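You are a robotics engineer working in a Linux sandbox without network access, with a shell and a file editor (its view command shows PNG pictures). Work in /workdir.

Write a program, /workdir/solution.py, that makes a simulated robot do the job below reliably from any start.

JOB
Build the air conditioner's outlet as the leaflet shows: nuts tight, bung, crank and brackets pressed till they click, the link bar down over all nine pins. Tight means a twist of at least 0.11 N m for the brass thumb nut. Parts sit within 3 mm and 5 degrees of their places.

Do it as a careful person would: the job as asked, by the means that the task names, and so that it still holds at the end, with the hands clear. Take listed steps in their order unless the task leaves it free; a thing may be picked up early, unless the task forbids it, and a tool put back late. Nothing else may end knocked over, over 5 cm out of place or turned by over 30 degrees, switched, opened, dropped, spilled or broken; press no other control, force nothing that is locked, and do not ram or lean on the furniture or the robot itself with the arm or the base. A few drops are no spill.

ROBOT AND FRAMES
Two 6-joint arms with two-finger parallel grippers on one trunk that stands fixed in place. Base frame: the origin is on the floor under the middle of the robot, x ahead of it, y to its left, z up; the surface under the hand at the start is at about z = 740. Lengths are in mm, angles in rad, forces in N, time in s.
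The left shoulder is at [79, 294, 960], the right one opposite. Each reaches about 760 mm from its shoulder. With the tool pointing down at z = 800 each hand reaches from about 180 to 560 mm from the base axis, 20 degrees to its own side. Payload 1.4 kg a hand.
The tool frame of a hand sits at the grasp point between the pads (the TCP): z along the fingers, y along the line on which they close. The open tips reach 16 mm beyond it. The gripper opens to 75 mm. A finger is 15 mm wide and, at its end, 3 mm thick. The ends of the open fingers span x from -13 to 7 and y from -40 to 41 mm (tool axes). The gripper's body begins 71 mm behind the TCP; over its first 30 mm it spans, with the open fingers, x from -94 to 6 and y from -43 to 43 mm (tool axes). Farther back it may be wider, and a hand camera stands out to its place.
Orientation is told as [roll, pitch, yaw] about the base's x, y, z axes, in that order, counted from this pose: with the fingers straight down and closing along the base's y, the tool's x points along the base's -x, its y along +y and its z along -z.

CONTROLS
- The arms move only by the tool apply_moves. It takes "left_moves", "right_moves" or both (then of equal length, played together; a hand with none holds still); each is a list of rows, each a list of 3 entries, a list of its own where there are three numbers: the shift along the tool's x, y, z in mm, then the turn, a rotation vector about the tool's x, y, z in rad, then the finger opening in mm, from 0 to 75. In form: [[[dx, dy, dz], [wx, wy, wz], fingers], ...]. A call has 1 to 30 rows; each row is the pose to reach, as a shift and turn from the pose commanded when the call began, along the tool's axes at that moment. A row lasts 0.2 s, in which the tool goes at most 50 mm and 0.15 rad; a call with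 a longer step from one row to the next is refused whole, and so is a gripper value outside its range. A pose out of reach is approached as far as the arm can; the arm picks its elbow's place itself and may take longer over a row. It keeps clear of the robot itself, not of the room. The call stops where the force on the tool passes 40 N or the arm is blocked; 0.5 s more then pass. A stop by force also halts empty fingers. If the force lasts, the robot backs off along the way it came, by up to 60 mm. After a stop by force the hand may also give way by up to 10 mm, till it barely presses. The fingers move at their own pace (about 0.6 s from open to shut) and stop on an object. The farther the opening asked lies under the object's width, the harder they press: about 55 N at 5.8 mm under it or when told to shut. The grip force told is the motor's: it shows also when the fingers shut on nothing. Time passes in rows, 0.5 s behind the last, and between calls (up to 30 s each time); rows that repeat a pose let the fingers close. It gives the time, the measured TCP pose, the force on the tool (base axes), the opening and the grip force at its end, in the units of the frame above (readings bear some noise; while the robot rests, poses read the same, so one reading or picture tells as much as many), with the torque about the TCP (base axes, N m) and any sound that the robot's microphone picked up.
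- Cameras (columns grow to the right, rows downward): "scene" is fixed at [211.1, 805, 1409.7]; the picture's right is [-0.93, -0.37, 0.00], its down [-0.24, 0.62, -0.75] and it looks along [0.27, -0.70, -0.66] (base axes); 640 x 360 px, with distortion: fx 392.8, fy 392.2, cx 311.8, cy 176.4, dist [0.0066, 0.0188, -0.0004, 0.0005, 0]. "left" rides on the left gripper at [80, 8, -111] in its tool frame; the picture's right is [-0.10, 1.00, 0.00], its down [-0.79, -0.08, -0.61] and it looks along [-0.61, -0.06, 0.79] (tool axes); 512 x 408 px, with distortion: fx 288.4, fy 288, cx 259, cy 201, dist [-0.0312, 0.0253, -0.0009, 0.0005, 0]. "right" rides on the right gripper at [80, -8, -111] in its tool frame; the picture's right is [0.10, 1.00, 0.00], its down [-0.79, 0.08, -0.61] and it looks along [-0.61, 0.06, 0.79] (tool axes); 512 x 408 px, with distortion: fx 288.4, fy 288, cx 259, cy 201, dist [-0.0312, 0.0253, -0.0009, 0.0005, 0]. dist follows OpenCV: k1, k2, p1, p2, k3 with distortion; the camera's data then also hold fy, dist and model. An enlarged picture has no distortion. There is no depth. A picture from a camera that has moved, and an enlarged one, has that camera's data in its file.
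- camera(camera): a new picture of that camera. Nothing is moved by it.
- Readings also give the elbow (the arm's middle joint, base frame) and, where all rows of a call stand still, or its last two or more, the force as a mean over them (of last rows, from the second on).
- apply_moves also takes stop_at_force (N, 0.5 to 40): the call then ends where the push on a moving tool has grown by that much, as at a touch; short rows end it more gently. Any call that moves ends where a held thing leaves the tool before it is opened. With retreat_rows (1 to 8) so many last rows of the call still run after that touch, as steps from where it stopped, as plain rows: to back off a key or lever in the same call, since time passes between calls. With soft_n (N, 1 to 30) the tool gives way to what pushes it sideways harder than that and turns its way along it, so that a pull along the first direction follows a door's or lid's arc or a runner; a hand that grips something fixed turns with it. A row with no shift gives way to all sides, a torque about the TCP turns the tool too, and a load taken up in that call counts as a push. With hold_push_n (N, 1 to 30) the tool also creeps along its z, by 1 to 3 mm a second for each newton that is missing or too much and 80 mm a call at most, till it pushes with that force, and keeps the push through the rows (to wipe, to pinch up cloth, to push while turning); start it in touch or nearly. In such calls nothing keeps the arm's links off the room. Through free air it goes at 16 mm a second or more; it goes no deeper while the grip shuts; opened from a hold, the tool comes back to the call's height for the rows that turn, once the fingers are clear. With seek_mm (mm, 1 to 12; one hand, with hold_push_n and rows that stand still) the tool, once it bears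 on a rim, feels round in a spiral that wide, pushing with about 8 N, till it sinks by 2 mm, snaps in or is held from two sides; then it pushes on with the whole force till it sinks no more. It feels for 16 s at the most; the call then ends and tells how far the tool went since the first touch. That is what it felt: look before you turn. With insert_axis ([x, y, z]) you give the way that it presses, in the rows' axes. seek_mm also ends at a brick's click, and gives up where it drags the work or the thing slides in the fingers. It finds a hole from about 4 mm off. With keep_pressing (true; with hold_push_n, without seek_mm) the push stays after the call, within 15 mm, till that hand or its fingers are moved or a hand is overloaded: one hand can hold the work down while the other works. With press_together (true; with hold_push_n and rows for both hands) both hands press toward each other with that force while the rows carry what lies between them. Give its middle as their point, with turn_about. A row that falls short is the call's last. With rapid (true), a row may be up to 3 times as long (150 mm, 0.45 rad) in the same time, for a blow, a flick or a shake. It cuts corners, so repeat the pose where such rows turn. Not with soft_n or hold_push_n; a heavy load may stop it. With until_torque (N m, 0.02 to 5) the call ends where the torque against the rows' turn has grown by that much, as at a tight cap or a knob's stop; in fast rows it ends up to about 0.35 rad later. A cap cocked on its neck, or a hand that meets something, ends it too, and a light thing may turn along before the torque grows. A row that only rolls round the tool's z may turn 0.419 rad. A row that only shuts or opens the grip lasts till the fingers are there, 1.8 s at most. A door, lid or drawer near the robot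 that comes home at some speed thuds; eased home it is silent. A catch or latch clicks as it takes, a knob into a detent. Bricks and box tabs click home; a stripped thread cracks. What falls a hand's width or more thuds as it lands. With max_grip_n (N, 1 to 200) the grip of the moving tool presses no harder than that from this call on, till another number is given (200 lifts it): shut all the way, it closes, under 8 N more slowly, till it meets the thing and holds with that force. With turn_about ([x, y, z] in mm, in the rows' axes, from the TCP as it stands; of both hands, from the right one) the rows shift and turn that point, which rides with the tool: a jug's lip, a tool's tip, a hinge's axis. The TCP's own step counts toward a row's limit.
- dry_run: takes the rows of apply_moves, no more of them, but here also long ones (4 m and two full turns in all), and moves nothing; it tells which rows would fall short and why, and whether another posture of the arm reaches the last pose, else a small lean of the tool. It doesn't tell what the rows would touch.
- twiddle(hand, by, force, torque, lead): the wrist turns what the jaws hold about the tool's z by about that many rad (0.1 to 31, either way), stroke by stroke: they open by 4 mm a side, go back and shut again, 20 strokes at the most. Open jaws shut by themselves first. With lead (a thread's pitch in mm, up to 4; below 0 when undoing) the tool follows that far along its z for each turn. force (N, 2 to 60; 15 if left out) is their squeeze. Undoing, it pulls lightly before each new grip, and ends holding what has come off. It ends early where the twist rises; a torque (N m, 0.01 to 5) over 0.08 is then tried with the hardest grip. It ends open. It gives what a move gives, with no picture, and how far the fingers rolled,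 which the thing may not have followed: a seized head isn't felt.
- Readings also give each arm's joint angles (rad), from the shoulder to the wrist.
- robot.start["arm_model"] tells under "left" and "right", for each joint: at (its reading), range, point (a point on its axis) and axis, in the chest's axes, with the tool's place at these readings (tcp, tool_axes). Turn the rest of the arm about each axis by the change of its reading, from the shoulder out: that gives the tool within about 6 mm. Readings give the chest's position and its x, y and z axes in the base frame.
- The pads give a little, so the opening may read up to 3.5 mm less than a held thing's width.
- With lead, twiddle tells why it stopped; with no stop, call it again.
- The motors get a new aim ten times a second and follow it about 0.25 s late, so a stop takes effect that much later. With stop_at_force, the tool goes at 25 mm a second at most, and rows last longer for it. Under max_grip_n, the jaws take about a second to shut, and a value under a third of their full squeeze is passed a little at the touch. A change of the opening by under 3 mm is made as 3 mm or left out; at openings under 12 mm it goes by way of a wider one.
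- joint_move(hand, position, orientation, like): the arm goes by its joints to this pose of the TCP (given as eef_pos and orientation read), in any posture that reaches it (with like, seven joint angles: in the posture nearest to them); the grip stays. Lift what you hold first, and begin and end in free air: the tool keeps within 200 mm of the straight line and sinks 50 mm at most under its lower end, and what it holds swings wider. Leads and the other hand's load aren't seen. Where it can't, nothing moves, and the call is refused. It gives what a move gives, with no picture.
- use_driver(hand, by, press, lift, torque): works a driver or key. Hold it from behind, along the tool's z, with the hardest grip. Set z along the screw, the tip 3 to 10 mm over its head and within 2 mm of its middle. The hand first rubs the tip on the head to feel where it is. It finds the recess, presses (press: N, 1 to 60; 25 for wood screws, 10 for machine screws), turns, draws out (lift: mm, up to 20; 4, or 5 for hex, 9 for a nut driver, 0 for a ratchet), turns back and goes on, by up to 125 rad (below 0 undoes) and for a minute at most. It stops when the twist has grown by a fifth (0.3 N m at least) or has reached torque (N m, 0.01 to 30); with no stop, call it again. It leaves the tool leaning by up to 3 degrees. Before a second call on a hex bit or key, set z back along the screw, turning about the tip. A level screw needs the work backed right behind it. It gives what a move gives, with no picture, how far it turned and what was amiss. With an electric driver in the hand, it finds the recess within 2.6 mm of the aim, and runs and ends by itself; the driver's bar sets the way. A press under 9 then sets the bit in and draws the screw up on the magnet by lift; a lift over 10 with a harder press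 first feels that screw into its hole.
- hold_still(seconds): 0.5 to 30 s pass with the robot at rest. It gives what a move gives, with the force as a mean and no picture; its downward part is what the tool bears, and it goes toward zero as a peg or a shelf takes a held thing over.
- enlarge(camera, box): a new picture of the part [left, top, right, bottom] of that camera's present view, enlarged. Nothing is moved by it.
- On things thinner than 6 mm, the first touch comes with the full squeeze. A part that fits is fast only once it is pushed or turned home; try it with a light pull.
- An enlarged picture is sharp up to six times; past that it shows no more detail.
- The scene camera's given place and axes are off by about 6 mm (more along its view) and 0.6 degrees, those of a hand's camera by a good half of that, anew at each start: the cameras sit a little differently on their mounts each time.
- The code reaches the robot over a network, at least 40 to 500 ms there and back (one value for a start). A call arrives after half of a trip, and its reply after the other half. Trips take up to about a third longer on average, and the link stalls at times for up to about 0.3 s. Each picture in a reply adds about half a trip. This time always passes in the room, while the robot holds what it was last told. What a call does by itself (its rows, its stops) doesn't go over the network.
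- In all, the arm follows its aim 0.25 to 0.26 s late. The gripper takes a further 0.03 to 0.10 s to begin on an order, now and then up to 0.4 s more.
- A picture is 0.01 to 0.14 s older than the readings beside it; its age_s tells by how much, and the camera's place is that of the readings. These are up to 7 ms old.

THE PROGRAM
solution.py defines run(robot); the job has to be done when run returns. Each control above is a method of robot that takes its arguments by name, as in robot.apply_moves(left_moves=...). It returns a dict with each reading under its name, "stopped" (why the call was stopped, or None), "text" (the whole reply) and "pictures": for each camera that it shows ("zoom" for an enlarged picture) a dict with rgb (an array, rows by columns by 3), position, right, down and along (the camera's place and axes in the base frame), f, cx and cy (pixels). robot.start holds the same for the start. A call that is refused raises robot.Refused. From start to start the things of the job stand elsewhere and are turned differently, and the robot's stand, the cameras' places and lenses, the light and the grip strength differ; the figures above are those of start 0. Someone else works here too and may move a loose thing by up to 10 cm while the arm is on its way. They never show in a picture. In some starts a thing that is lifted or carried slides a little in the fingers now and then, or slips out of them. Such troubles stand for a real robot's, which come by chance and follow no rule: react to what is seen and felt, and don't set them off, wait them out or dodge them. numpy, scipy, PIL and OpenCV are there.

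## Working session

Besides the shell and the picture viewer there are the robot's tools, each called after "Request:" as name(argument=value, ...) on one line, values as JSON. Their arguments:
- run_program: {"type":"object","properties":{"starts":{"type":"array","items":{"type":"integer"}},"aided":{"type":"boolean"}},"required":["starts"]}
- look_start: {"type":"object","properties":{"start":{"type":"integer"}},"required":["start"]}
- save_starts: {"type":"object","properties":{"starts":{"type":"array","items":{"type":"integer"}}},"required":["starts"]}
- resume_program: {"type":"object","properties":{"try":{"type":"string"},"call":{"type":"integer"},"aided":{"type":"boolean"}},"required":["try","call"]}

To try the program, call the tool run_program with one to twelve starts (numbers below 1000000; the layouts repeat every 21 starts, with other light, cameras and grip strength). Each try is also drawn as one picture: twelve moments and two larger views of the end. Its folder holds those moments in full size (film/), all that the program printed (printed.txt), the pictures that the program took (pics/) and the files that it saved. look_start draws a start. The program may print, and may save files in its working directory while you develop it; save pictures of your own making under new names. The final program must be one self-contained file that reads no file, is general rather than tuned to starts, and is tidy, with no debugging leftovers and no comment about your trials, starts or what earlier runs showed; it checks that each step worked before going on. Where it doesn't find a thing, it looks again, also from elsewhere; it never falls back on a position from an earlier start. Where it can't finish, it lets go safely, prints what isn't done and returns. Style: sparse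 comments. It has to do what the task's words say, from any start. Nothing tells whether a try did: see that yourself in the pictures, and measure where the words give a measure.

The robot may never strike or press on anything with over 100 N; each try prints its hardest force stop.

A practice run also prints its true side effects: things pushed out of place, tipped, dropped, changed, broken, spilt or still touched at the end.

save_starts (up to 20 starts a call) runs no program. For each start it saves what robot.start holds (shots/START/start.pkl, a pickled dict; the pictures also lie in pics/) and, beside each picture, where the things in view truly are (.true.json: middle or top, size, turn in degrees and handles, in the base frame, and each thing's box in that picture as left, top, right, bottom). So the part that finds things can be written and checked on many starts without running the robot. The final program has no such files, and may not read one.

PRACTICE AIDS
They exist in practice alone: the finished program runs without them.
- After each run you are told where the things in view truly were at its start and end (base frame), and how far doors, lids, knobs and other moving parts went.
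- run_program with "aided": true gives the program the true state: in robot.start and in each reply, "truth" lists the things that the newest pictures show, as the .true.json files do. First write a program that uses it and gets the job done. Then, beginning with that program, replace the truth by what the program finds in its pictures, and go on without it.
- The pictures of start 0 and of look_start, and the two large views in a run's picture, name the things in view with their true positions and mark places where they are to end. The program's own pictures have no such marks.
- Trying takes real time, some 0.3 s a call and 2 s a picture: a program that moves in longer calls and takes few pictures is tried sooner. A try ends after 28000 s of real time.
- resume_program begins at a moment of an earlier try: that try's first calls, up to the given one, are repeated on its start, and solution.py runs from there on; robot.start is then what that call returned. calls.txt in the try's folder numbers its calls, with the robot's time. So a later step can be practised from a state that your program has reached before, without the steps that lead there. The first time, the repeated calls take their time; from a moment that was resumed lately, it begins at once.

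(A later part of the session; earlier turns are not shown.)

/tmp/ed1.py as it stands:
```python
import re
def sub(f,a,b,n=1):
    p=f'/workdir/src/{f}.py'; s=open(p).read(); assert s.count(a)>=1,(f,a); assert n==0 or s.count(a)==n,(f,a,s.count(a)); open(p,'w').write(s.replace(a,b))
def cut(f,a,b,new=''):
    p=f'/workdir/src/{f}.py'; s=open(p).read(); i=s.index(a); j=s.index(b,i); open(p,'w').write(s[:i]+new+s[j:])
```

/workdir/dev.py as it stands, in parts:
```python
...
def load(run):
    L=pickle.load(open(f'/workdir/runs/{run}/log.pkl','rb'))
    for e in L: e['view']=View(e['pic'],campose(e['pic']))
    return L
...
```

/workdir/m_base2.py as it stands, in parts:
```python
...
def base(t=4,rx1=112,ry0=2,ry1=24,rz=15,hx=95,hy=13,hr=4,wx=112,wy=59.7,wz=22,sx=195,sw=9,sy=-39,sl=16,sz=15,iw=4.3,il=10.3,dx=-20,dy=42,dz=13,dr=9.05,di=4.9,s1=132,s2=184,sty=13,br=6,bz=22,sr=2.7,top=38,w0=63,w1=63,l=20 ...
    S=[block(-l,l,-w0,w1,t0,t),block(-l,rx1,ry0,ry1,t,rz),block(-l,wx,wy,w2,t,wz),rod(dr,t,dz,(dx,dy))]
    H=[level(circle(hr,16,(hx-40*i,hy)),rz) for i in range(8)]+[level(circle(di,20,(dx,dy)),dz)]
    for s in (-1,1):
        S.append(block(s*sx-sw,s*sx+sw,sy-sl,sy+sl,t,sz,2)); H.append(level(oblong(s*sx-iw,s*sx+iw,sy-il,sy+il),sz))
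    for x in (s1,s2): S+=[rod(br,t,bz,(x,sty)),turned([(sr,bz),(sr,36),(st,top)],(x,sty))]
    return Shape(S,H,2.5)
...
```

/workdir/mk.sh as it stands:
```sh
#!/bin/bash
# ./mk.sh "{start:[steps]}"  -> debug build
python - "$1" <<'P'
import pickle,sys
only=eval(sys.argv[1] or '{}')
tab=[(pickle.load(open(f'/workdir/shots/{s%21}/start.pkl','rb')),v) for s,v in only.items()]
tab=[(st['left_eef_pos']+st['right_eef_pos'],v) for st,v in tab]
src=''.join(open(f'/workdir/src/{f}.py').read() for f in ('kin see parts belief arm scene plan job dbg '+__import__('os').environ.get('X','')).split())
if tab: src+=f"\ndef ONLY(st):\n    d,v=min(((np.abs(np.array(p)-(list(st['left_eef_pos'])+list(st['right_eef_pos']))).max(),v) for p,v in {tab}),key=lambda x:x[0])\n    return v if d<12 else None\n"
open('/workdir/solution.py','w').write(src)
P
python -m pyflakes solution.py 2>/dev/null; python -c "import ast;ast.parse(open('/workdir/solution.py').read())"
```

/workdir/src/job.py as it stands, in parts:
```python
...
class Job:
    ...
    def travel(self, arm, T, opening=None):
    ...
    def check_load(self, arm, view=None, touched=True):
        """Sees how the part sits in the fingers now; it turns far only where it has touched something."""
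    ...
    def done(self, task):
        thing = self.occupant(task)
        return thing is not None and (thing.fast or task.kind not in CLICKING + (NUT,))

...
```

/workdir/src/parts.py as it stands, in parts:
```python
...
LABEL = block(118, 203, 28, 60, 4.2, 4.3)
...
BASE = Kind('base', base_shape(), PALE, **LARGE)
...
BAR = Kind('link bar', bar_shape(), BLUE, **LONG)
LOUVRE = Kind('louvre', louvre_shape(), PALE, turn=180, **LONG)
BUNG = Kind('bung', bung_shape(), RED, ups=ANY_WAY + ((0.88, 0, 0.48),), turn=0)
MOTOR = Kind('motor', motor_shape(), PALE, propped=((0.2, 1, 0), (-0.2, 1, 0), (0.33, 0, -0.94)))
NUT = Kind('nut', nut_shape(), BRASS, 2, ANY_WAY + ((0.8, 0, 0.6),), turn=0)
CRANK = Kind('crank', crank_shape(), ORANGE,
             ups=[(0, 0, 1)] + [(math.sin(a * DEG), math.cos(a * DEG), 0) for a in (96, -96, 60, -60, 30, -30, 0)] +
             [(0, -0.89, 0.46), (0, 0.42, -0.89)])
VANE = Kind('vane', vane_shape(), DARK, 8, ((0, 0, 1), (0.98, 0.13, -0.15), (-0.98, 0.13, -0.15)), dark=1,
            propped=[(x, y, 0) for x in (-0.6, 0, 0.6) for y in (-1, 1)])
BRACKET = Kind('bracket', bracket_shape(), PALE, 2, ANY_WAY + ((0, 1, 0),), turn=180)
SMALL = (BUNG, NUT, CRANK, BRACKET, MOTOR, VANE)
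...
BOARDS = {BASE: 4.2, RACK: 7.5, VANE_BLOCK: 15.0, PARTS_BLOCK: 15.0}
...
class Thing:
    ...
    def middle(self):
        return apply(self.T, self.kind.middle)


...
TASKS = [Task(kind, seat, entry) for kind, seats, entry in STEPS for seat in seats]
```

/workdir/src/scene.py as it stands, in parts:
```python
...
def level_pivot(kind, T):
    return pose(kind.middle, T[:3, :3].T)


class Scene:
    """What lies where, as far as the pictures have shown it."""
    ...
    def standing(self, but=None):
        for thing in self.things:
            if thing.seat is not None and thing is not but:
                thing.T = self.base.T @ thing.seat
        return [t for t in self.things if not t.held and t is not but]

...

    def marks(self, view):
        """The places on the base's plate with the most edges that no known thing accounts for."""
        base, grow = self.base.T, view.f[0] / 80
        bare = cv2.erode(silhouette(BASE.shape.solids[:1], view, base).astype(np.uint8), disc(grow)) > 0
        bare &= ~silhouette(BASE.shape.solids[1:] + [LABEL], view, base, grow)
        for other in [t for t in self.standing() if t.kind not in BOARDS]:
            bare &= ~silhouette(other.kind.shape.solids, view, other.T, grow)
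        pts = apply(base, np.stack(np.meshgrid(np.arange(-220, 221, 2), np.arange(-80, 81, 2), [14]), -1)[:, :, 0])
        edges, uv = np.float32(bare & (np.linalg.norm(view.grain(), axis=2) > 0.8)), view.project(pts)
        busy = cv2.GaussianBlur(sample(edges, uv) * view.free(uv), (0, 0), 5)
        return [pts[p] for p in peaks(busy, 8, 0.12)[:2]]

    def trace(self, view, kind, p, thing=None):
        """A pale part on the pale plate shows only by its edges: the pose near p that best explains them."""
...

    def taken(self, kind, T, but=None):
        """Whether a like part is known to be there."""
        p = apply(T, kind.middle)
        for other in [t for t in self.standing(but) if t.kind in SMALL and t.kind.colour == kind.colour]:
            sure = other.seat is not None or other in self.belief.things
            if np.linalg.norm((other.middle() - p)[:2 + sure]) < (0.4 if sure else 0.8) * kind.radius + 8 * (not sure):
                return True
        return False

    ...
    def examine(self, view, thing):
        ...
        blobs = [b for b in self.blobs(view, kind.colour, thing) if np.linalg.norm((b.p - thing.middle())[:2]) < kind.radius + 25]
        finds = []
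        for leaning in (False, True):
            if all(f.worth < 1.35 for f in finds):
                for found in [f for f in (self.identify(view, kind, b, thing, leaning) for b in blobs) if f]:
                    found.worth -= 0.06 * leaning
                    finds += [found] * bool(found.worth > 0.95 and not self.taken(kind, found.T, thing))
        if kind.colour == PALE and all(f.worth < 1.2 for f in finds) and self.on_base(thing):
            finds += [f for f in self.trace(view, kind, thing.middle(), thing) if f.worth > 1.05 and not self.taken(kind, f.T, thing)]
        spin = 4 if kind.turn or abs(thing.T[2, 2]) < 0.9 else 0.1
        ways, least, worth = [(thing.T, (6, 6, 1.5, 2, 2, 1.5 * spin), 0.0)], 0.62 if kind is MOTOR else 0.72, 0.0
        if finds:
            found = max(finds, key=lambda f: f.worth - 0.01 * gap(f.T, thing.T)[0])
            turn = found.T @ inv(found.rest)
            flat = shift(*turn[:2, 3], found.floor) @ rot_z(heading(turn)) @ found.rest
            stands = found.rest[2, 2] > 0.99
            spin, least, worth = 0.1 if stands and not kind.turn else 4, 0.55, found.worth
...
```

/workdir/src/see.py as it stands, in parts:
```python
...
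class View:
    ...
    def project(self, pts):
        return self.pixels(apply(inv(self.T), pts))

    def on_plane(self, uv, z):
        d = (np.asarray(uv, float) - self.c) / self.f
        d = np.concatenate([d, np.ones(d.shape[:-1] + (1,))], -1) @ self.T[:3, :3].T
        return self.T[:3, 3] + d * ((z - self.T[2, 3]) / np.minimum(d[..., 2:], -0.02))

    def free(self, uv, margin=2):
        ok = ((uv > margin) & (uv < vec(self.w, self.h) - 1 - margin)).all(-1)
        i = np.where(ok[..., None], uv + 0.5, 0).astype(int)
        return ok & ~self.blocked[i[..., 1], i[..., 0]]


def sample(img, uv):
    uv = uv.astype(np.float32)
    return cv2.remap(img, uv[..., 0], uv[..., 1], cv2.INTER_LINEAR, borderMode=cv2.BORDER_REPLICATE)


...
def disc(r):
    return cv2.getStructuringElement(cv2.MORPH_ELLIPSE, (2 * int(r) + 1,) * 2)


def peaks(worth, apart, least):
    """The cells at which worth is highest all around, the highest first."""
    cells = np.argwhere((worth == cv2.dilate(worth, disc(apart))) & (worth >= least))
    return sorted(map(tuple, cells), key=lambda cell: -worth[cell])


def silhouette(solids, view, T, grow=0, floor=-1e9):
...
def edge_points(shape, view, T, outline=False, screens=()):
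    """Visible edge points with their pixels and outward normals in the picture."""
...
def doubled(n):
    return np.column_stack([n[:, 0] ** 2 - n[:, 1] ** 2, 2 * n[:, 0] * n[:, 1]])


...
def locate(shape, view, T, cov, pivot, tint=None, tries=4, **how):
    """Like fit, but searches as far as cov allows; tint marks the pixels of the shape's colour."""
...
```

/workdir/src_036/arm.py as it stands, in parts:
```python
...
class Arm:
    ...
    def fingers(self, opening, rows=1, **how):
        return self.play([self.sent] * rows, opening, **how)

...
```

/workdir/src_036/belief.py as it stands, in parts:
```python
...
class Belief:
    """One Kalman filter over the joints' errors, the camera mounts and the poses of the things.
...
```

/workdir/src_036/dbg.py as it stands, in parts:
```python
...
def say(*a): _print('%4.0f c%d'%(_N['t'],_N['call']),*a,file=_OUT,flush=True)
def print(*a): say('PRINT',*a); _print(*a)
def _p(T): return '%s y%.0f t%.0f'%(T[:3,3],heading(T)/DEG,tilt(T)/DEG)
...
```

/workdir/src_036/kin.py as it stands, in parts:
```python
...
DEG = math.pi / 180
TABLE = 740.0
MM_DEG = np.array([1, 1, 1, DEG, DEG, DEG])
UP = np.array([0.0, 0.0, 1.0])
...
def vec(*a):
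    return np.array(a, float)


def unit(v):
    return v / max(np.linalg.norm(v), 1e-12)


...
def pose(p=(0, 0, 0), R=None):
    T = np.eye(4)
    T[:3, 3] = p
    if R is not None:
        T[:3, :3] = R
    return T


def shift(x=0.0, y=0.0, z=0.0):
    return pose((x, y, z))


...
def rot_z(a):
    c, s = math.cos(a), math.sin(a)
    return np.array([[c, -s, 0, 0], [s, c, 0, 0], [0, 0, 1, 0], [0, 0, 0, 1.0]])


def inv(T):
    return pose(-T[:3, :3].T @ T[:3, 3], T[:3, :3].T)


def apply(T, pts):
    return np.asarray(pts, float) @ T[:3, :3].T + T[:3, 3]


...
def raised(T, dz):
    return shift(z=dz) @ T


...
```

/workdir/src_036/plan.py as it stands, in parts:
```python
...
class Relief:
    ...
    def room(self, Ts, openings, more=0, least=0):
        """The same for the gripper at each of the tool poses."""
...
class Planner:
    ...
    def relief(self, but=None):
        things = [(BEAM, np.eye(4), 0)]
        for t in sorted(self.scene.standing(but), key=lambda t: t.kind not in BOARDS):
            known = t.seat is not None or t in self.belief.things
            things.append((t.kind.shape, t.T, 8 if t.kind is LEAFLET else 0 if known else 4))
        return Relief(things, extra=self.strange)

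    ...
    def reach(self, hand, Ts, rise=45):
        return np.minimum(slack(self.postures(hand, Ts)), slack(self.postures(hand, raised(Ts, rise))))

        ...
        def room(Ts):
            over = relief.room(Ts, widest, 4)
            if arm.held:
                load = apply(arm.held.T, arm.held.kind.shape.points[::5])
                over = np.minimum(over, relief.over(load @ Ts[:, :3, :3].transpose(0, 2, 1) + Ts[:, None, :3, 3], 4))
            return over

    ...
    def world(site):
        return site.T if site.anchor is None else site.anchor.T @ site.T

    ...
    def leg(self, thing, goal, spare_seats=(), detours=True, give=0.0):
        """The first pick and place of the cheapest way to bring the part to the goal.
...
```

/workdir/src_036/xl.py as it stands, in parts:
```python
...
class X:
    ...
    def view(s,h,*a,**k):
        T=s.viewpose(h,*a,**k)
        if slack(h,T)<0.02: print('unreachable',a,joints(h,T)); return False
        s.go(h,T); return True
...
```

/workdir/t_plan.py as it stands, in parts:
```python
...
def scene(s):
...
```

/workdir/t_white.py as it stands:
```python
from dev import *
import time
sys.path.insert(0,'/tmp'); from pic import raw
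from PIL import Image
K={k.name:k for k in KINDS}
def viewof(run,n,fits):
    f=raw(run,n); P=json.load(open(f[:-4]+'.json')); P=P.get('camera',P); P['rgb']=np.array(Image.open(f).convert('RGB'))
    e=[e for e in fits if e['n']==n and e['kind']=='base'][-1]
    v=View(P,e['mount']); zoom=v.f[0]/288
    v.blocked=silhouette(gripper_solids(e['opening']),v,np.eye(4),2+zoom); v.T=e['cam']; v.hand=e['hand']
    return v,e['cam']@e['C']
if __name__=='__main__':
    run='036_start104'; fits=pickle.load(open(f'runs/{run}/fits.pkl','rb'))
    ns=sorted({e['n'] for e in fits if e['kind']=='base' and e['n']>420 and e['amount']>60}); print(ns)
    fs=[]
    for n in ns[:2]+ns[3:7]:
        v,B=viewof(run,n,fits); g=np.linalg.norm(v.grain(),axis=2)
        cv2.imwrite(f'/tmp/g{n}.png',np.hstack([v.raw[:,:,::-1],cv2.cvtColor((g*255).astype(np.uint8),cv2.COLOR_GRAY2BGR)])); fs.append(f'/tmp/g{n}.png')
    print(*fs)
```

```bash
cd /workdir && sed -n 330,610p src/plan.py
```

```text
        middle, steps = vec(*pts.mean(0)[:2], pts[:, 2].max()), np.arange(-8, 9) * 2.5
        spots = np.array([shift(x, y) for x in steps for y in steps])
        options = []
        for hand in SIDE:
            near = middle + 8 * unit((root(hand) - middle) * (1, 1, 0))
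            cost = self.price(relief, hand, pose(near) @ turns, openings, openings - SPARES[3])
            for k in [k for k in np.argsort(cost)[:40] if cost[k] < np.inf]:
                Ts, widths = pose(middle) @ spots @ turns[k], np.full(len(spots), openings[k])
                touch = np.float32(-own.room(Ts, widths) - BERTHS[0][1]).reshape(len(steps), -1)
                sink = np.minimum(touch - cv2.erode(touch, np.ones((3, 3))), 20).ravel()
                Ts[:, 2, 3] += touch.ravel()
                good = (sink < 2.5) & (touch.ravel() > -5)
                Ts, widths = Ts[good], widths[good]
                total = self.price(relief, hand, Ts, widths, widths - SPARES[3], 0.5)
                total += np.linalg.norm(spots[good, :2, 3], axis=1) / 5 + sink[good] / 3
                options += [(total[i], hand, Ts[i], openings[k]) for i in np.argsort(total)[:3] if total[i] < np.inf]
        for move in moves[:12]:
            for _, hand, T, opening in sorted(options, key=lambda o: o[0]):
                Ts = np.array([pose(move * share) @ T for share in (0, 0.25, 0.5, 0.75, 1)])
                if self.reach(hand, Ts).min() > 0.03 and relief.room(Ts, opening).min() > 1.5:
                    return hand, opening, T, move

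    def grippable(self, thing, T):
        return self.prices(self.relief(thing), thing.kind, upright(thing.kind, T))[0].min() < np.inf

    def shifts(self, thing):
        """Moves over free ground that start a part on its way to where it is easier to grip, the best first."""
        relief, kind, options = self.relief(thing), thing.kind, []
        pts = apply(thing.T, kind.shape.points[::3])
        pts = pts[pts[:, 2] > pts[:, 2].min() + 3.5]
        steps = level(np.vstack([circle(far, 12) for far in (25, 50, 80)]), 0)
        ways, seen = [[]], set()
        for _ in range(3):
            ways, starts = [], ways * (not options)
            for way, step in [(way, step) for way in starts for step in steps]:
                move = sum(way, step)
                p, cell = thing.middle() + move, tuple(np.round(move / 30))
                swept = np.vstack([pts + move - step * share for share in (0, 0.2, 0.4, 0.6)])
                if way and cell in seen or relief.over(swept, 0) <= 0 or self.scene.inside(p) < 35:
                    continue
                seen.add(cell)
                ways.append(way + [step])
                cost = self.prices(relief, kind, pose(move) @ upright(kind, thing.T))[0]
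                far = shoulder_distance(nearest_hand(p), p)
                if cost.min() < np.inf or 580 < far < shoulder_distance(nearest_hand(p), p - move) - 15:
                    ease = np.log1p(np.isfinite(cost).sum()) - min(cost.min(), 20)
                    options.append((np.linalg.norm(move) / 60 + far / 150 - ease, ways[-1][0]))
        return [move for _, move in sorted(options, key=lambda o: o[0])]

    @contextlib.contextmanager
    def drawn_in(self, far):
        """The scene as it would be with the base that much nearer, and the rack pushed along by it."""
        scene = self.scene
        with self.belief.trial():
            scene.base.T = shift(-far) @ scene.base.T
            for rack in scene.all(RACK):
                push = max(RACK.high[1] + BASE.high[1] - abs(apply(inv(scene.base.T), rack.middle())[1]), 0)
                for thing in [rack] + scene.loose(BAR) + scene.loose(LOUVRE):
                    thing.T = shift(-push * (far > 0)) @ thing.T
            yield

    def shortfall(self, thing, goal, margin=0, dearest=np.inf):
        """By how much the base lies too far away for the part to be put in its place."""
        for far in range(0, 150, 6):
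            with self.drawn_in(far - margin):
                if thing.kind not in SMALL and self.grippable(thing, thing.T):
                    leg = self.leg(thing, goal)
                    served = leg and leg.cost < dearest
                else:
                    served = self.grippable(thing, raised(self.world(goal), LEFT_AT[thing.kind]))
            if served:
                return far
        return 0

    def late_shortfall(self, spare):
        """The same for the long parts, which ask most of the arms' reach; up to spare mm are given for an easier grip."""
        scene, things, far = self.scene, self.scene.things, [0]
        for i, task in enumerate(TASKS):
            if task.kind not in SMALL:
                fitted = [Thing(t.kind, seat=t.seat) for t in TASKS[:i]]
                scene.things = [t for t in things if all(t.kind is not f.kind for f in fitted)] + fitted
                for thing in scene.loose(task.kind):
                    goal = Site(task.seat, scene.base, task.entry, 0)
                    far += [self.shortfall(thing, goal, 6), spare and min(self.shortfall(thing, goal, 6, 8), spare)]
        scene.things = things
        return max(far)

    def haul(self, far):
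        """The hand and the grip with which the base is best slid that much nearer."""
        base, grips = self.scene.base, self.grips(BASE)
        cost = grips.cost
        for share in (0, 1):
            with self.drawn_in(share * far):
                cost = cost + self.prices(self.relief(base), BASE, base.T)[0]
        h, g = np.unravel_index(cost.argmin(), cost.shape)
        return (list(SIDE)[h], grips.G[g], grips.width[g]) if cost[h, g] < np.inf else None

    def stroke(self, nut, centre):
        """The hand, pitch, pad point and the two yaws of the longest clockwise stroke about centre."""
        relief, yaws, best = self.relief(nut), np.arange(-360, 360, 5), (0, None)
        for hand in [h for h in SIDE if shoulder_distance(h, centre) < 760]:
            for pitch in range(0, 51, 5):
                for pad, extra in PADS:
                    Ts = np.array([aimed(centre, yaw, pitch) @ pose(-vec(*pad)) for yaw in yaws[:72]])
                    ok = self.reach(hand, Ts, 25) > 0.07
                    ok[ok] = relief.room(Ts[ok], NUT_OPENING) > 0
                    edges = np.flatnonzero(np.diff(np.concatenate([[0], ok, ok, [0]]))).reshape(-1, 2)
                    for first, end in edges:
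                        worth = min(yaws[end - 1] - yaws[first], 180) - 1.5 * pitch - 30 * extra + 200
                        if worth > best[0] and end - first > 5:
                            middle, half = (yaws[end - 1] + yaws[first]) / 2, min(yaws[end - 1] - yaws[first], 180) / 2
                            best = worth, (hand, pitch, vec(*pad), middle + half, middle - half)
        return best[1]

    def clearings(self, relief, radius):
        """Flat, free spots before each arm and between them."""
        height = relief.height
        edge = cv2.dilate(height, disc(1)) > cv2.erode(height, disc(1)) + 0.3
        inland = cv2.erode(self.scene.table().astype(np.uint8), disc(36 / CELL)) > 0
        fit_for = self.spread(relief, self.scene.bare & inland) & (height == TABLE)
        for thing in self.scene.things:
            if thing.kind in BOARDS:
                fit_for |= np.abs(height - thing.T[2, 3] - BOARDS[thing.kind]) < 0.4
                for x, y, r, _ in HOLLOWS.get(thing.kind, ()):
                    i, j = relief.cells(apply(thing.T, (x, y, 0)))
                    edge[i - r:i + r, j - r:j + r] = True
        free = cv2.distanceTransform((fit_for & ~edge).astype(np.uint8), cv2.DIST_L2, 3)
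        away = cv2.distanceTransform((height < TABLE + 24).astype(np.uint8), cv2.DIST_L2, 3)
        cells = np.argwhere((free > radius)[::4, ::4]) * 4
        worth = np.minimum(free, radius + 15)[tuple(cells.T)] + 0.5 * np.minimum(away, 110)[tuple(cells.T)]
        spots = []
        for wish in [(x, y * s) for x, y in ((330, 300), (450, 300), (330, 70), (450, 70)) for s in (1, -1)] * bool(len(cells)):
            i, j = cells[(worth - 0.4 * np.linalg.norm(cells + relief.low - wish, axis=1)).argmax()]
            spot = vec(*(relief.low + (i, j)), height[i, j])
            spots += [spot] * all(np.linalg.norm(spot - s) > 40 for s in spots)
        return spots

    def sites(self, relief, kind, T, spare_seats):
        """Where a part that lies at T could be set down to be taken anew."""
        sites = []
        yaws = [rot_z(a * DEG) for a in range(0, 360, 30)]
        if kind is VANE:
            holes = [(b, shift(x, y, 5)) for b in self.scene.all(VANE_BLOCK) for x, y in VANE_NESTS]
            for anchor, at in holes + [(self.scene.base, seat) for seat in spare_seats]:
                sites += [Site(at @ yaw, anchor, 10, 0.5) for yaw in yaws]
        if kind is BAR and tilt(T) < 5 * DEG and T[2, 3] < TABLE + 25:
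            sites.append(Site(T @ rot_z(math.pi), None, 0, 1.0))
        elif kind is BAR:
            sites += [Site(rack.T @ shift(0, y, RACK.high[2]) @ yaw, None, 0, 1.0)
                      for rack in self.scene.all(RACK) for y in (-42, 42) for yaw in yaws[::6]]
        if kind is BRACKET:
            sites += [Site(shift(115, y, 4.7) @ rot_z(math.pi / 2), b, 10.3, 0.3) for b in self.scene.all(PARTS_BLOCK) for y in (-25, 25)]
        rests = kind.rests[:{CRANK: 3, BRACKET: 2, MOTOR: 1, BUNG: 2, NUT: 2, VANE: 3}.get(kind, 0)]
        if not kind.turn:
            # A round part that is let go a little aslant rights itself.
            rests = rests + [kind.set_down(rot_y(10 * DEG))]
        level = pose(R=upright(kind, T)[:3, :3])
        if kind in SMALL and level[2, 2] < 0.7 and all(np.linalg.norm(level[2, :3] - r[2, :3]) > 0.15 for r in rests):
            rests = rests + [kind.set_down(level)]
        for spot in self.clearings(relief, 0.6 * kind.radius + 4) if rests else ():
            for rest in rests:
                stands = rest[2, 2] > 0.99
                fee = ({VANE: 9, BRACKET: 2} if stands else {BUNG: 3, NUT: 3, VANE: 3}).get(kind, 0.5)
                sites += [Site(pose(spot) @ yaw @ rest, None, 0, fee)
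                          for yaw in yaws[:(kind.turn // 30 or 1) if stands else None]]
        pts = kind.shape.points[::3]
        return [s for s in sites for p in [apply(self.world(s), pts)]
                if relief.over(p[p[:, 2] > p[:, 2].min() + s.entry + 3.5], 1) > 0]

    def home(self, thing):
        """The site at which the part lies now."""
        board = next((t for t, inside in self.scene.beneath(thing.middle()) if inside > 0), None)
        if board is None or board.kind is RACK:
            return Site(thing.T, None, 0, 0)
        depth = TABLE + BOARDS[board.kind] - apply(thing.T, thing.kind.shape.corners)[:, 2].min()
        return Site(inv(board.T) @ thing.T, board, depth * (depth > 5 and thing.T[2, 2] > 0.98), 0)

    def refuges(self, arm, leg, home, spare_seats):
        """Legs to where the held part can be left the way up that it was; the best hole first, if that is better than any flat place."""
        thing, relief, was = arm.held, self.relief(), self.world(home)
        kind, options = thing.kind, []
        home = home._replace(cost=9 * (kind is VANE and not home.entry and was[2, 2] > 0.9) - 0.5)
        for site in [home] + self.sites(relief, kind, was, spare_seats):
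            T = self.world(site)
            ontos = np.array([S for S in likenesses(kind) if (T @ S)[2, :3] @ was[2, :3] > 0.95])
            if len(ontos):
                widths = np.full(len(ontos), leg.width)
                cost = self.price(relief, arm.hand, T @ ontos @ inv(thing.T), widths, widths - leg.width + leg.first_clear)
                cost += site.cost + shoulder_distance(nearest_hand(T[:3, 3]), T[:3, 3]) / 100
                options.append(leg._replace(site=site, onto=ontos[cost.argmin()], cost=min(cost.min(), 50 + site.cost), last_clear=leg.first_clear))
        options = sorted((o for o in options if o.cost < 40 or o.site is home), key=lambda o: o.cost)
        return options[:1] + [o for o in options[1:] if not o.site.entry][:1]

    @staticmethod
    def world(site):
        return site.T if site.anchor is None else site.anchor.T @ site.T

    def shun(self, leg):
        """A grip that has failed, and those much like it, cost more from now on, and far more after each further failure."""
        self.shunned.append(leg.index)

    def dislike(self, hand, Gs):
        return sum((np.abs(Gs - G)[:, :3, :3].max((1, 2)) < 0.1 for h, G in self.shunned if h == hand), np.zeros(len(Gs))) ** 2

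    def pinches(self, thing, relief):
        """Tool poses, as low as there is room, at which the fingers would shut on the part; with width and cost."""
        pts, rows = apply(thing.T, thing.kind.shape.points), []
        own = Relief([(thing.kind.shape, thing.T, 0)], floor=0)
        for yaw, pitch, roll, ahead in itertools.product(range(-180, 180, 10), (-30, -15, 0, 15, 30, 45, 55), (0, -15, 15),
                                                         (-16, -8, 0, 8, 16)):
            T = lowest = aimed(thing.middle() + apply(rot_z(yaw * DEG), (ahead, 0, -3)), yaw, pitch, roll) @ shift(z=-11)
            width = min(np.ptp(pts @ T[:3, 1]), 60)
            for _ in range(3):
                T = raised(lowest, max(0.2 - relief.room(np.array([lowest] * 2), width + vec(0, SPARES[2])).min(), 0))
                local = apply(inv(T), pts)
                low, high = Grips.shut(local)
                lowest, T, width = *(A @ shift(y=(low + high) / 2) for A in (lowest, T)), high - low
            if 2 < width < 68 and own.room(T[None], width + SPARES[2])[0] > 0:
                near = local[Grips.rim(local) > 1.2]
                a, b = (near[np.abs(near[:, 1] - y) < 0.7][:, ::2] for y in (low, high))
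                askew = np.linalg.norm(a[:, None] - b, axis=2).min() / width
                unsure = sum(abs(np.ptp(Grips.shut(local - 2 * way)) - width) > 1.2 for way in vec(T[2, :3], (1, 0, 0), (-1, 0, 0)))
                rows += [(T, width, 12 * askew + 1.5 * unsure)] * bool(askew < 0.35)
        return rows

    def rough_leg(self, thing):
        """Where none of the usual grips serves: any pinch that will lift the part, and a clearing to leave it in."""
        kind, relief, options = thing.kind, self.relief(thing), []
        rows = self.pinches(thing, relief)
        lying = kind.set_down(pose(R=thing.T[:3, :3]))
        sites = np.array([pose(spot) @ rot_z(a * DEG) @ lying for spot in self.clearings(relief, kind.radius + 5) for a in range(0, 360, 30)])
        if not rows or not len(sites):
            return None
        Ts, widths, costs = map(np.array, zip(*rows))
        Gs, bare = inv(thing.T) @ Ts, Relief([], floor=0)
        for hand in SIDE:
            cost = costs + self.price(relief, hand, Ts, widths, widths) + 3 * self.dislike(hand, Gs)
            for i in [i for i in np.argsort(cost)[:5] if cost[i] < np.inf]:
                drop = max(1 - bare.room((lying @ Gs[i])[None], widths[i] + SPARES[0])[0], 0)
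                there, width = raised(sites, drop), np.full(len(sites), widths[i])
                total = cost[i] + drop / 3 + self.price(relief, hand, there @ Gs[i], width, width)
                total += np.abs([shoulder_distance(hand, T[:3, 3]) - 350 for T in there]) / 50
                options.append(Leg(hand, Gs[i], widths[i], apply(Gs[i], (0, 0, 11)), Site(there[total.argmin()], None, 0, 0),
                                   np.eye(4), total.min(), widths[i], widths[i], (hand, Gs[i])))
        return min((leg for leg in options if leg.cost < np.inf), key=lambda leg: leg.cost, default=None)

    def leg(self, thing, goal, spare_seats=(), detours=True, give=0.0):
        """The first pick and place of the cheapest way to bring the part to the goal.

        With give, the fingertips may come to rest on what lies around the part, that much short of their grip."""
        kind, relief = thing.kind, self.relief(thing)
        grips, like = self.grips(kind), likenesses(kind)
        now, end = upright(kind, thing.T), self.world(goal)
        with relief.lowered(give):
            first, first_like = self.prices(relief, kind, now)
        with relief.lowered(1.5 * (kind is BAR)):
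            last, last_like = self.prices(relief, kind, raised(end, LEFT_AT[kind]), weight=4.0 if kind in CLICKING else 2.0)
        last += 2 * grips.cost * (kind in CLICKING)
        carry = np.array([grips.cost + 2.5 + self.dislike(hand, grips.G) for hand in SIDE])
        total, sites, there = [first + carry + last], [goal], [last_like]
        if total[0].min() > 9 and detours and first.min() < np.inf and last.min() < np.inf:
            between = self.sites(relief, kind, now, spare_seats)
            for only in (np.isfinite(first) | np.isfinite(last), None):
                if between and min(t.min() for t in total) > (9 if only is not None else 18):
                    cost, which = map(np.array, zip(*[self.prices(relief, kind, self.world(s), only) for s in between]))
                    fee = np.array([s.cost + sum(gap(self.world(s), T)[0] for T in (now, end)) / 700 for s in between])[:, None, None]
                    onward = (cost + carry + last).min((1, 2), keepdims=True) + fee
                    for _ in range(2 * (only is None)):
                        onward = np.minimum(onward, (cost + carry + (cost + onward).min(0)).min((1, 2), keepdims=True) + fee)
                    total, sites, there = total + list(first + carry + cost + onward), sites + between, there + list(which)
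        s, h, g = np.unravel_index(np.argmin(total), np.shape(total))
        if total[s][h, g] == np.inf:
            return None
        S, onto = inv(thing.T) @ now @ like[first_like[h, g]], like[there[s][h, g]]
        return Leg(list(SIDE)[h], S @ grips.G[g], grips.width[g], apply(S, grips.centre[g]), sites[s], onto @ inv(S),
                   total[s][h, g], grips.clear(thing.T @ S)[g], grips.clear(self.world(sites[s]) @ onto)[g], (list(SIDE)[h], grips.G[g]))
```

```bash
cd /workdir && cat > src/e3.py <<'E'

def EXPERIMENT(J,mode):
    rng=np.random.default_rng(int(abs(J.arms['left'].read[0,3])*10+abs(J.arms['right'].read[1,3])*100))
    KK=dict(u=BUNG,m=MOTOR,n=NUT,c=CRANK,v=VANE,b=BRACKET,l=BAR,L=LOUVRE)
    todo=[KK[c] for c in mode]; done=[]; lift0=J.lift; fit0=J.fit; cur=[None]
    def fit(t):
        cur[0]=t
        try: return fit0(t)
        except Trouble as e:
            print('GAVE UP',e); return True
    J.fit=fit
    def lift(arm,leg):
        lift0(arm,leg); t=arm.held
        if t.kind in todo and leg.site.anchor is J.scene.base and not any(d is cur[0] for d in done) and (t.kind is not VANE or rng.random()<.5):
            todo.remove(t.kind); done.append(cur[0])
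            A=arm.pose(); B=raised(J.planner.world(leg.site)@leg.onto@inv(t.T),leg.site.entry+25)
            for _ in range(200):
                s=rng.uniform(0,1); C=B.copy(); d=(A-B)[:3,3]*(1,1,0); C[:3,3]+=unit(d)*min(s*90,np.linalg.norm(d))+rng.normal(size=3)*(10,10,0)
                C[2,3]=max(C[2,3],TABLE+rng.uniform(75,105)) if t.kind in SMALL else C[2,3]+15
                if J.planner.reach(arm.hand,C[None],20)[0]>.05 and J.planner.relief().room(C[None],60,2)[0]>0: break
            else: C=B
            J.travel(arm,C); say('DROP',t.kind.name,_p(arm.pose()@t.T),'on base',apply(inv(J.scene.base.T)@arm.pose(),t.middle()))
            arm.fingers(min(arm.width+16,75),3); arm.dropped=True; J.check_load(arm)
    J.lift=lift
E
cat > /tmp/t.py <<'E'
from t_white import *
run='036_start104'; fits=pickle.load(open(f'runs/{run}/fits.pkl','rb'))
st=pickle.load(open('shots/20/start.pkl','rb')) if os.path.exists('shots/20/start.pkl') else pickle.load(open('shots/0/start.pkl','rb'))
for n in (421,423,497,445,447):
    v,B=viewof(run,n,fits); S=Scene(Belief(st)); S.base=Thing(BASE,B); S.things=[S.base]+[Thing(t.kind,seat=t.seat) for t in TASKS[:-2]]; v.load=None
    for p in S.marks(v):
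        for kind in (BRACKET,MOTOR):
            t0=time.process_time(); F=S.trace(v,kind,p); print(n,p,kind.name,[(round(f.worth,2),apply(f.T,kind.middle),f.T[:3,2]) for f in F],'%.1f'%(time.process_time()-t0))
E
cp /tmp/t.py t_white3.py; python t_white3.py; ls shots
```

```text
421 [475.86 -66.89 752.66] bracket [(np.float64(1.18), array([477.57, -55.8 , 750.26]), array([0.05, 1.  , 0.  ]))] 3.7
421 [475.86 -66.89 752.66] motor [(np.float64(1.15), array([454.2 , -65.76, 758.56]), array([ 1.  , -0.02, -0.06]))] 7.1
423 [467.85 -61.49 753.2 ] bracket [(np.float64(1.24), array([476.95, -54.2 , 750.55]), array([0.03, 1.  , 0.02]))] 3.6
423 [467.85 -61.49 753.2 ] motor [(np.float64(0.91), array([484.43, -47.87, 761.51]), array([ 0.95,  0.3 , -0.  ]))] 5.5
423 [506.38 155.76 753.43] bracket [(np.float64(0.71), array([515.63, 174.57, 753.1 ]), array([ 0.94,  0.34, -0.03]))] 6.0
423 [506.38 155.76 753.43] motor [(np.float64(0.9), array([511.93, 148.82, 761.59]), array([-0.07,  0.33, -0.94]))] 9.2
497 [471.48 -64.28 753.53] bracket [(np.float64(1.43), array([477.74, -54.79, 749.57]), array([0.05, 1.  , 0.01]))] 5.0
497 [471.48 -64.28 753.53] motor [(np.float64(1.11), array([456.93, -45.35, 757.96]), array([-0.07, -1.  ,  0.  ]))] 7.5
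445 [476.69 -65.68 752.56] bracket [(np.float64(1.29), array([477.56, -55.14, 750.27]), array([ 0.06,  1.  , -0.01]))] 3.7
445 [476.69 -65.68 752.56] motor [(np.float64(1.14), array([461.33, -78.26, 757.57]), array([-1.  ,  0.02,  0.07]))] 7.2
447 [468.03 -63.54 753.35] bracket [(np.float64(1.26), array([477.1 , -54.39, 750.55]), array([0.03, 1.  , 0.02]))] 4.3
447 [468.03 -63.54 753.35] motor [(np.float64(0.88), array([455.89, -78.82, 758.76]), array([-0.18, -0.27, -0.95]))] 5.7
447 [504.84  85.8  753.55] bracket [(np.float64(0.77), array([516.92, 102.07, 752.68]), array([ 0.76,  0.65, -0.03]))] 5.6
447 [504.84  85.8  753.55] motor [(np.float64(0.92), array([509.93,  74.15, 760.31]), array([-0.25,  0.26, -0.93]))] 8.7
0
1
10
11
12
13
14
15
16
17
18
19
2
3
4
5
6
7
8
9
```

```bash
cd /workdir && cat > /tmp/e38.py <<'E'
exec(open('/tmp/ed1.py').read())
cut('scene','    def marks(self, view):','    def taken(self','''    def unexplained(self, view, but=None):
        """The picture's grain, less that of the base and of the things that are known."""
        base, grow = self.base.T, view.f[0] / 80
        plate = silhouette(BASE.shape.solids[:1], view, base).astype(np.uint8)
        known = cv2.morphologyEx(plate, cv2.MORPH_GRADIENT, disc(grow)) > 0
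        known |= silhouette(BASE.shape.solids[1:] + [LABEL], view, base, grow)
        for other in [t for t in self.standing(but) if t.kind not in BOARDS]:
            known |= silhouette(other.kind.shape.solids, view, other.T, grow)
        return view.grain() * ~known[..., None]

    def marks(self, view):
        """The places on the base's plate with the most edges that nothing accounts for."""
        pts = apply(self.base.T, np.stack(np.meshgrid(np.arange(-204, 205, 2), np.arange(-62, 63, 2), [5]), -1)[:, :, 0])
        edges, uv = np.float32(np.linalg.norm(self.unexplained(view), axis=2) > 0.8), view.project(pts)
        busy = cv2.GaussianBlur(sample(edges, uv) * view.free(uv), (0, 0), 5, borderType=cv2.BORDER_CONSTANT)
        return [pts[cell] for cell in peaks(busy, 8, 0.12)[:2]]

    def trace(self, view, kind, p, thing=None):
        """A pale part on the pale plate shows only by its edges: the pose in line with p that best explains them, if any."""
        floor, grain, finds = TABLE + BOARDS[BASE], self.unexplained(view, thing), []
        screens, cov = self.screens(view, thing or Thing(kind), pose(p)), np.diag((vec(6, 6, 2, 3, 3, 7) * MM_DEG) ** 2)
        for rest in kind.rests + kind.propped:
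            middle = view.on_plane(view.project(p), floor + apply(rest, kind.middle)[2])
            for yaw in range(0, 180 if abs(rest[2, 2]) > 0.99 else 360, 20):
                T = shift(*middle[:2], floor) @ rot_z(yaw * DEG) @ rest
                found = locate(kind.shape, view, T, cov, level_pivot(kind, T), tries=0, screens=screens)
                _, uv, n, length, _ = edge_points(kind.shape, view, found.T, screens=screens)
                if found.amount > 15 and len(uv):
                    alike = (sample(grain, uv[None])[0] * doubled(n)).sum(1) @ length / length.sum()
                    found.worth, found.rest, found.floor = 0.25 + 0.6 * found.score + alike, rest, floor
                    finds.append(found)
        return sorted(finds, key=lambda f: -f.worth)[:1]

''')
E
python /tmp/e38.py; python t_white3.py
```

```text
421 [475.99 -60.91 743.64] bracket [(np.float64(1.25), array([477.58, -55.64, 750.31]), array([0.05, 1.  , 0.01]))] 4.0
421 [475.99 -60.91 743.64] motor [(np.float64(0.94), array([476.65, -69.63, 759.87]), array([ 0.04,  0.34, -0.94]))] 7.0
423 [475.85 -61.65 744.2 ] bracket [(np.float64(1.29), array([476.77, -54.28, 750.73]), array([0.03, 1.  , 0.02]))] 4.5
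423 [475.85 -61.65 744.2 ] motor [(np.float64(0.87), array([466.62, -53.04, 760.77]), array([-0.3 , -0.22, -0.93]))] 5.4
423 [516.63 167.56 744.45] bracket [(np.float64(0.75), array([499.11, 166.93, 749.54]), array([-1.  ,  0.01,  0.01]))] 5.4
423 [516.63 167.56 744.45] motor [(np.float64(0.73), array([503.15, 144.3 , 759.92]), array([-0.01,  0.01,  1.  ]))] 9.2
497 [473.56 -62.35 744.53] bracket [(np.float64(1.48), array([477.74, -54.78, 749.57]), array([0.05, 1.  , 0.01]))] 4.6
497 [473.56 -62.35 744.53] motor [(np.float64(1.11), array([456.92, -45.33, 758.01]), array([-0.08, -1.  ,  0.  ]))] 6.8
445 [476.79 -61.7  743.55] bracket [(np.float64(1.36), array([477.59, -54.76, 750.14]), array([ 0.06,  1.  , -0.02]))] 3.9
445 [476.79 -61.7  743.55] motor [(np.float64(0.97), array([476.76, -69.32, 759.3 ]), array([ 0.02, -0.33, -0.94]))] 7.0
447 [476.08 -61.68 744.35] bracket [(np.float64(1.31), array([477.03, -54.41, 750.62]), array([0.03, 1.  , 0.02]))] 4.4
447 [476.08 -61.68 744.35] motor [(np.float64(0.85), array([466.71, -53.29, 760.79]), array([-0.29, -0.22, -0.93]))] 5.7
447 [515.    93.62 744.57] bracket [(np.float64(0.78), array([516.63, 102.12, 752.78]), array([ 0.77,  0.64, -0.03]))] 5.3
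447 [515.    93.62 744.57] motor [(np.float64(0.86), array([508.4 ,  79.97, 760.57]), array([-0.14,  0.34, -0.93]))] 9.2
```

```bash
cd /workdir && cat > /tmp/e39.py <<'E'
exec(open('/tmp/ed1.py').read())
sub('scene',"                    finds.append(found)\n        return sorted(finds, key=lambda f: -f.worth)[:1]","                    finds += [found] * bool(found.worth > 1)\n        return sorted(finds, key=lambda f: -f.worth)[:1]")
sub('scene',"if f.worth > 1.05 and not self.taken(kind, f.T, thing)]","if not self.taken(kind, f.T, thing)]")
E
python /tmp/e39.py; X=e3 ./mk.sh "{0:['mbb',1,7],1:['mbb',1,7],5:['mbb',1,7],6:['mbb',1,7],8:['mbb',1,7],9:['umnc',0,1,2,3],10:['unc',0,1,2,3],11:['vvv',4,5],12:['vvbb',4,7],13:['uvv',0,4],14:['bbL',7,8],16:['mcl',1,3,4,5,6]}"; tail -c 1200 solution.py | head -c 600; cp -r src src_037
```

```text
ak
            else: C=B
            J.travel(arm,C); say('DROP',t.kind.name,_p(arm.pose()@t.T),'on base',apply(inv(J.scene.base.T)@arm.pose(),t.middle()))
            arm.fingers(min(arm.width+16,75),3); arm.dropped=True; J.check_load(arm)
    J.lift=lift

def ONLY(st):
    d,v=min(((np.abs(np.array(p)-(list(st['left_eef_pos'])+list(st['right_eef_pos']))).max(),v) for p,v in [([347.9, 187.6, 954.8, 346.0, -495.5, 952.5], ['mbb', 1, 7]), ([243.5, 482.5, 1018.9, 309.5, -127.8, 1011.4], ['mbb', 1, 7]), ([324.9, 226.0, 955.6, 318.5, -102.9, 956.0], ['mbb', 1, 7]), ([350.7, 185.1, 955.4, 260.0, -8
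```

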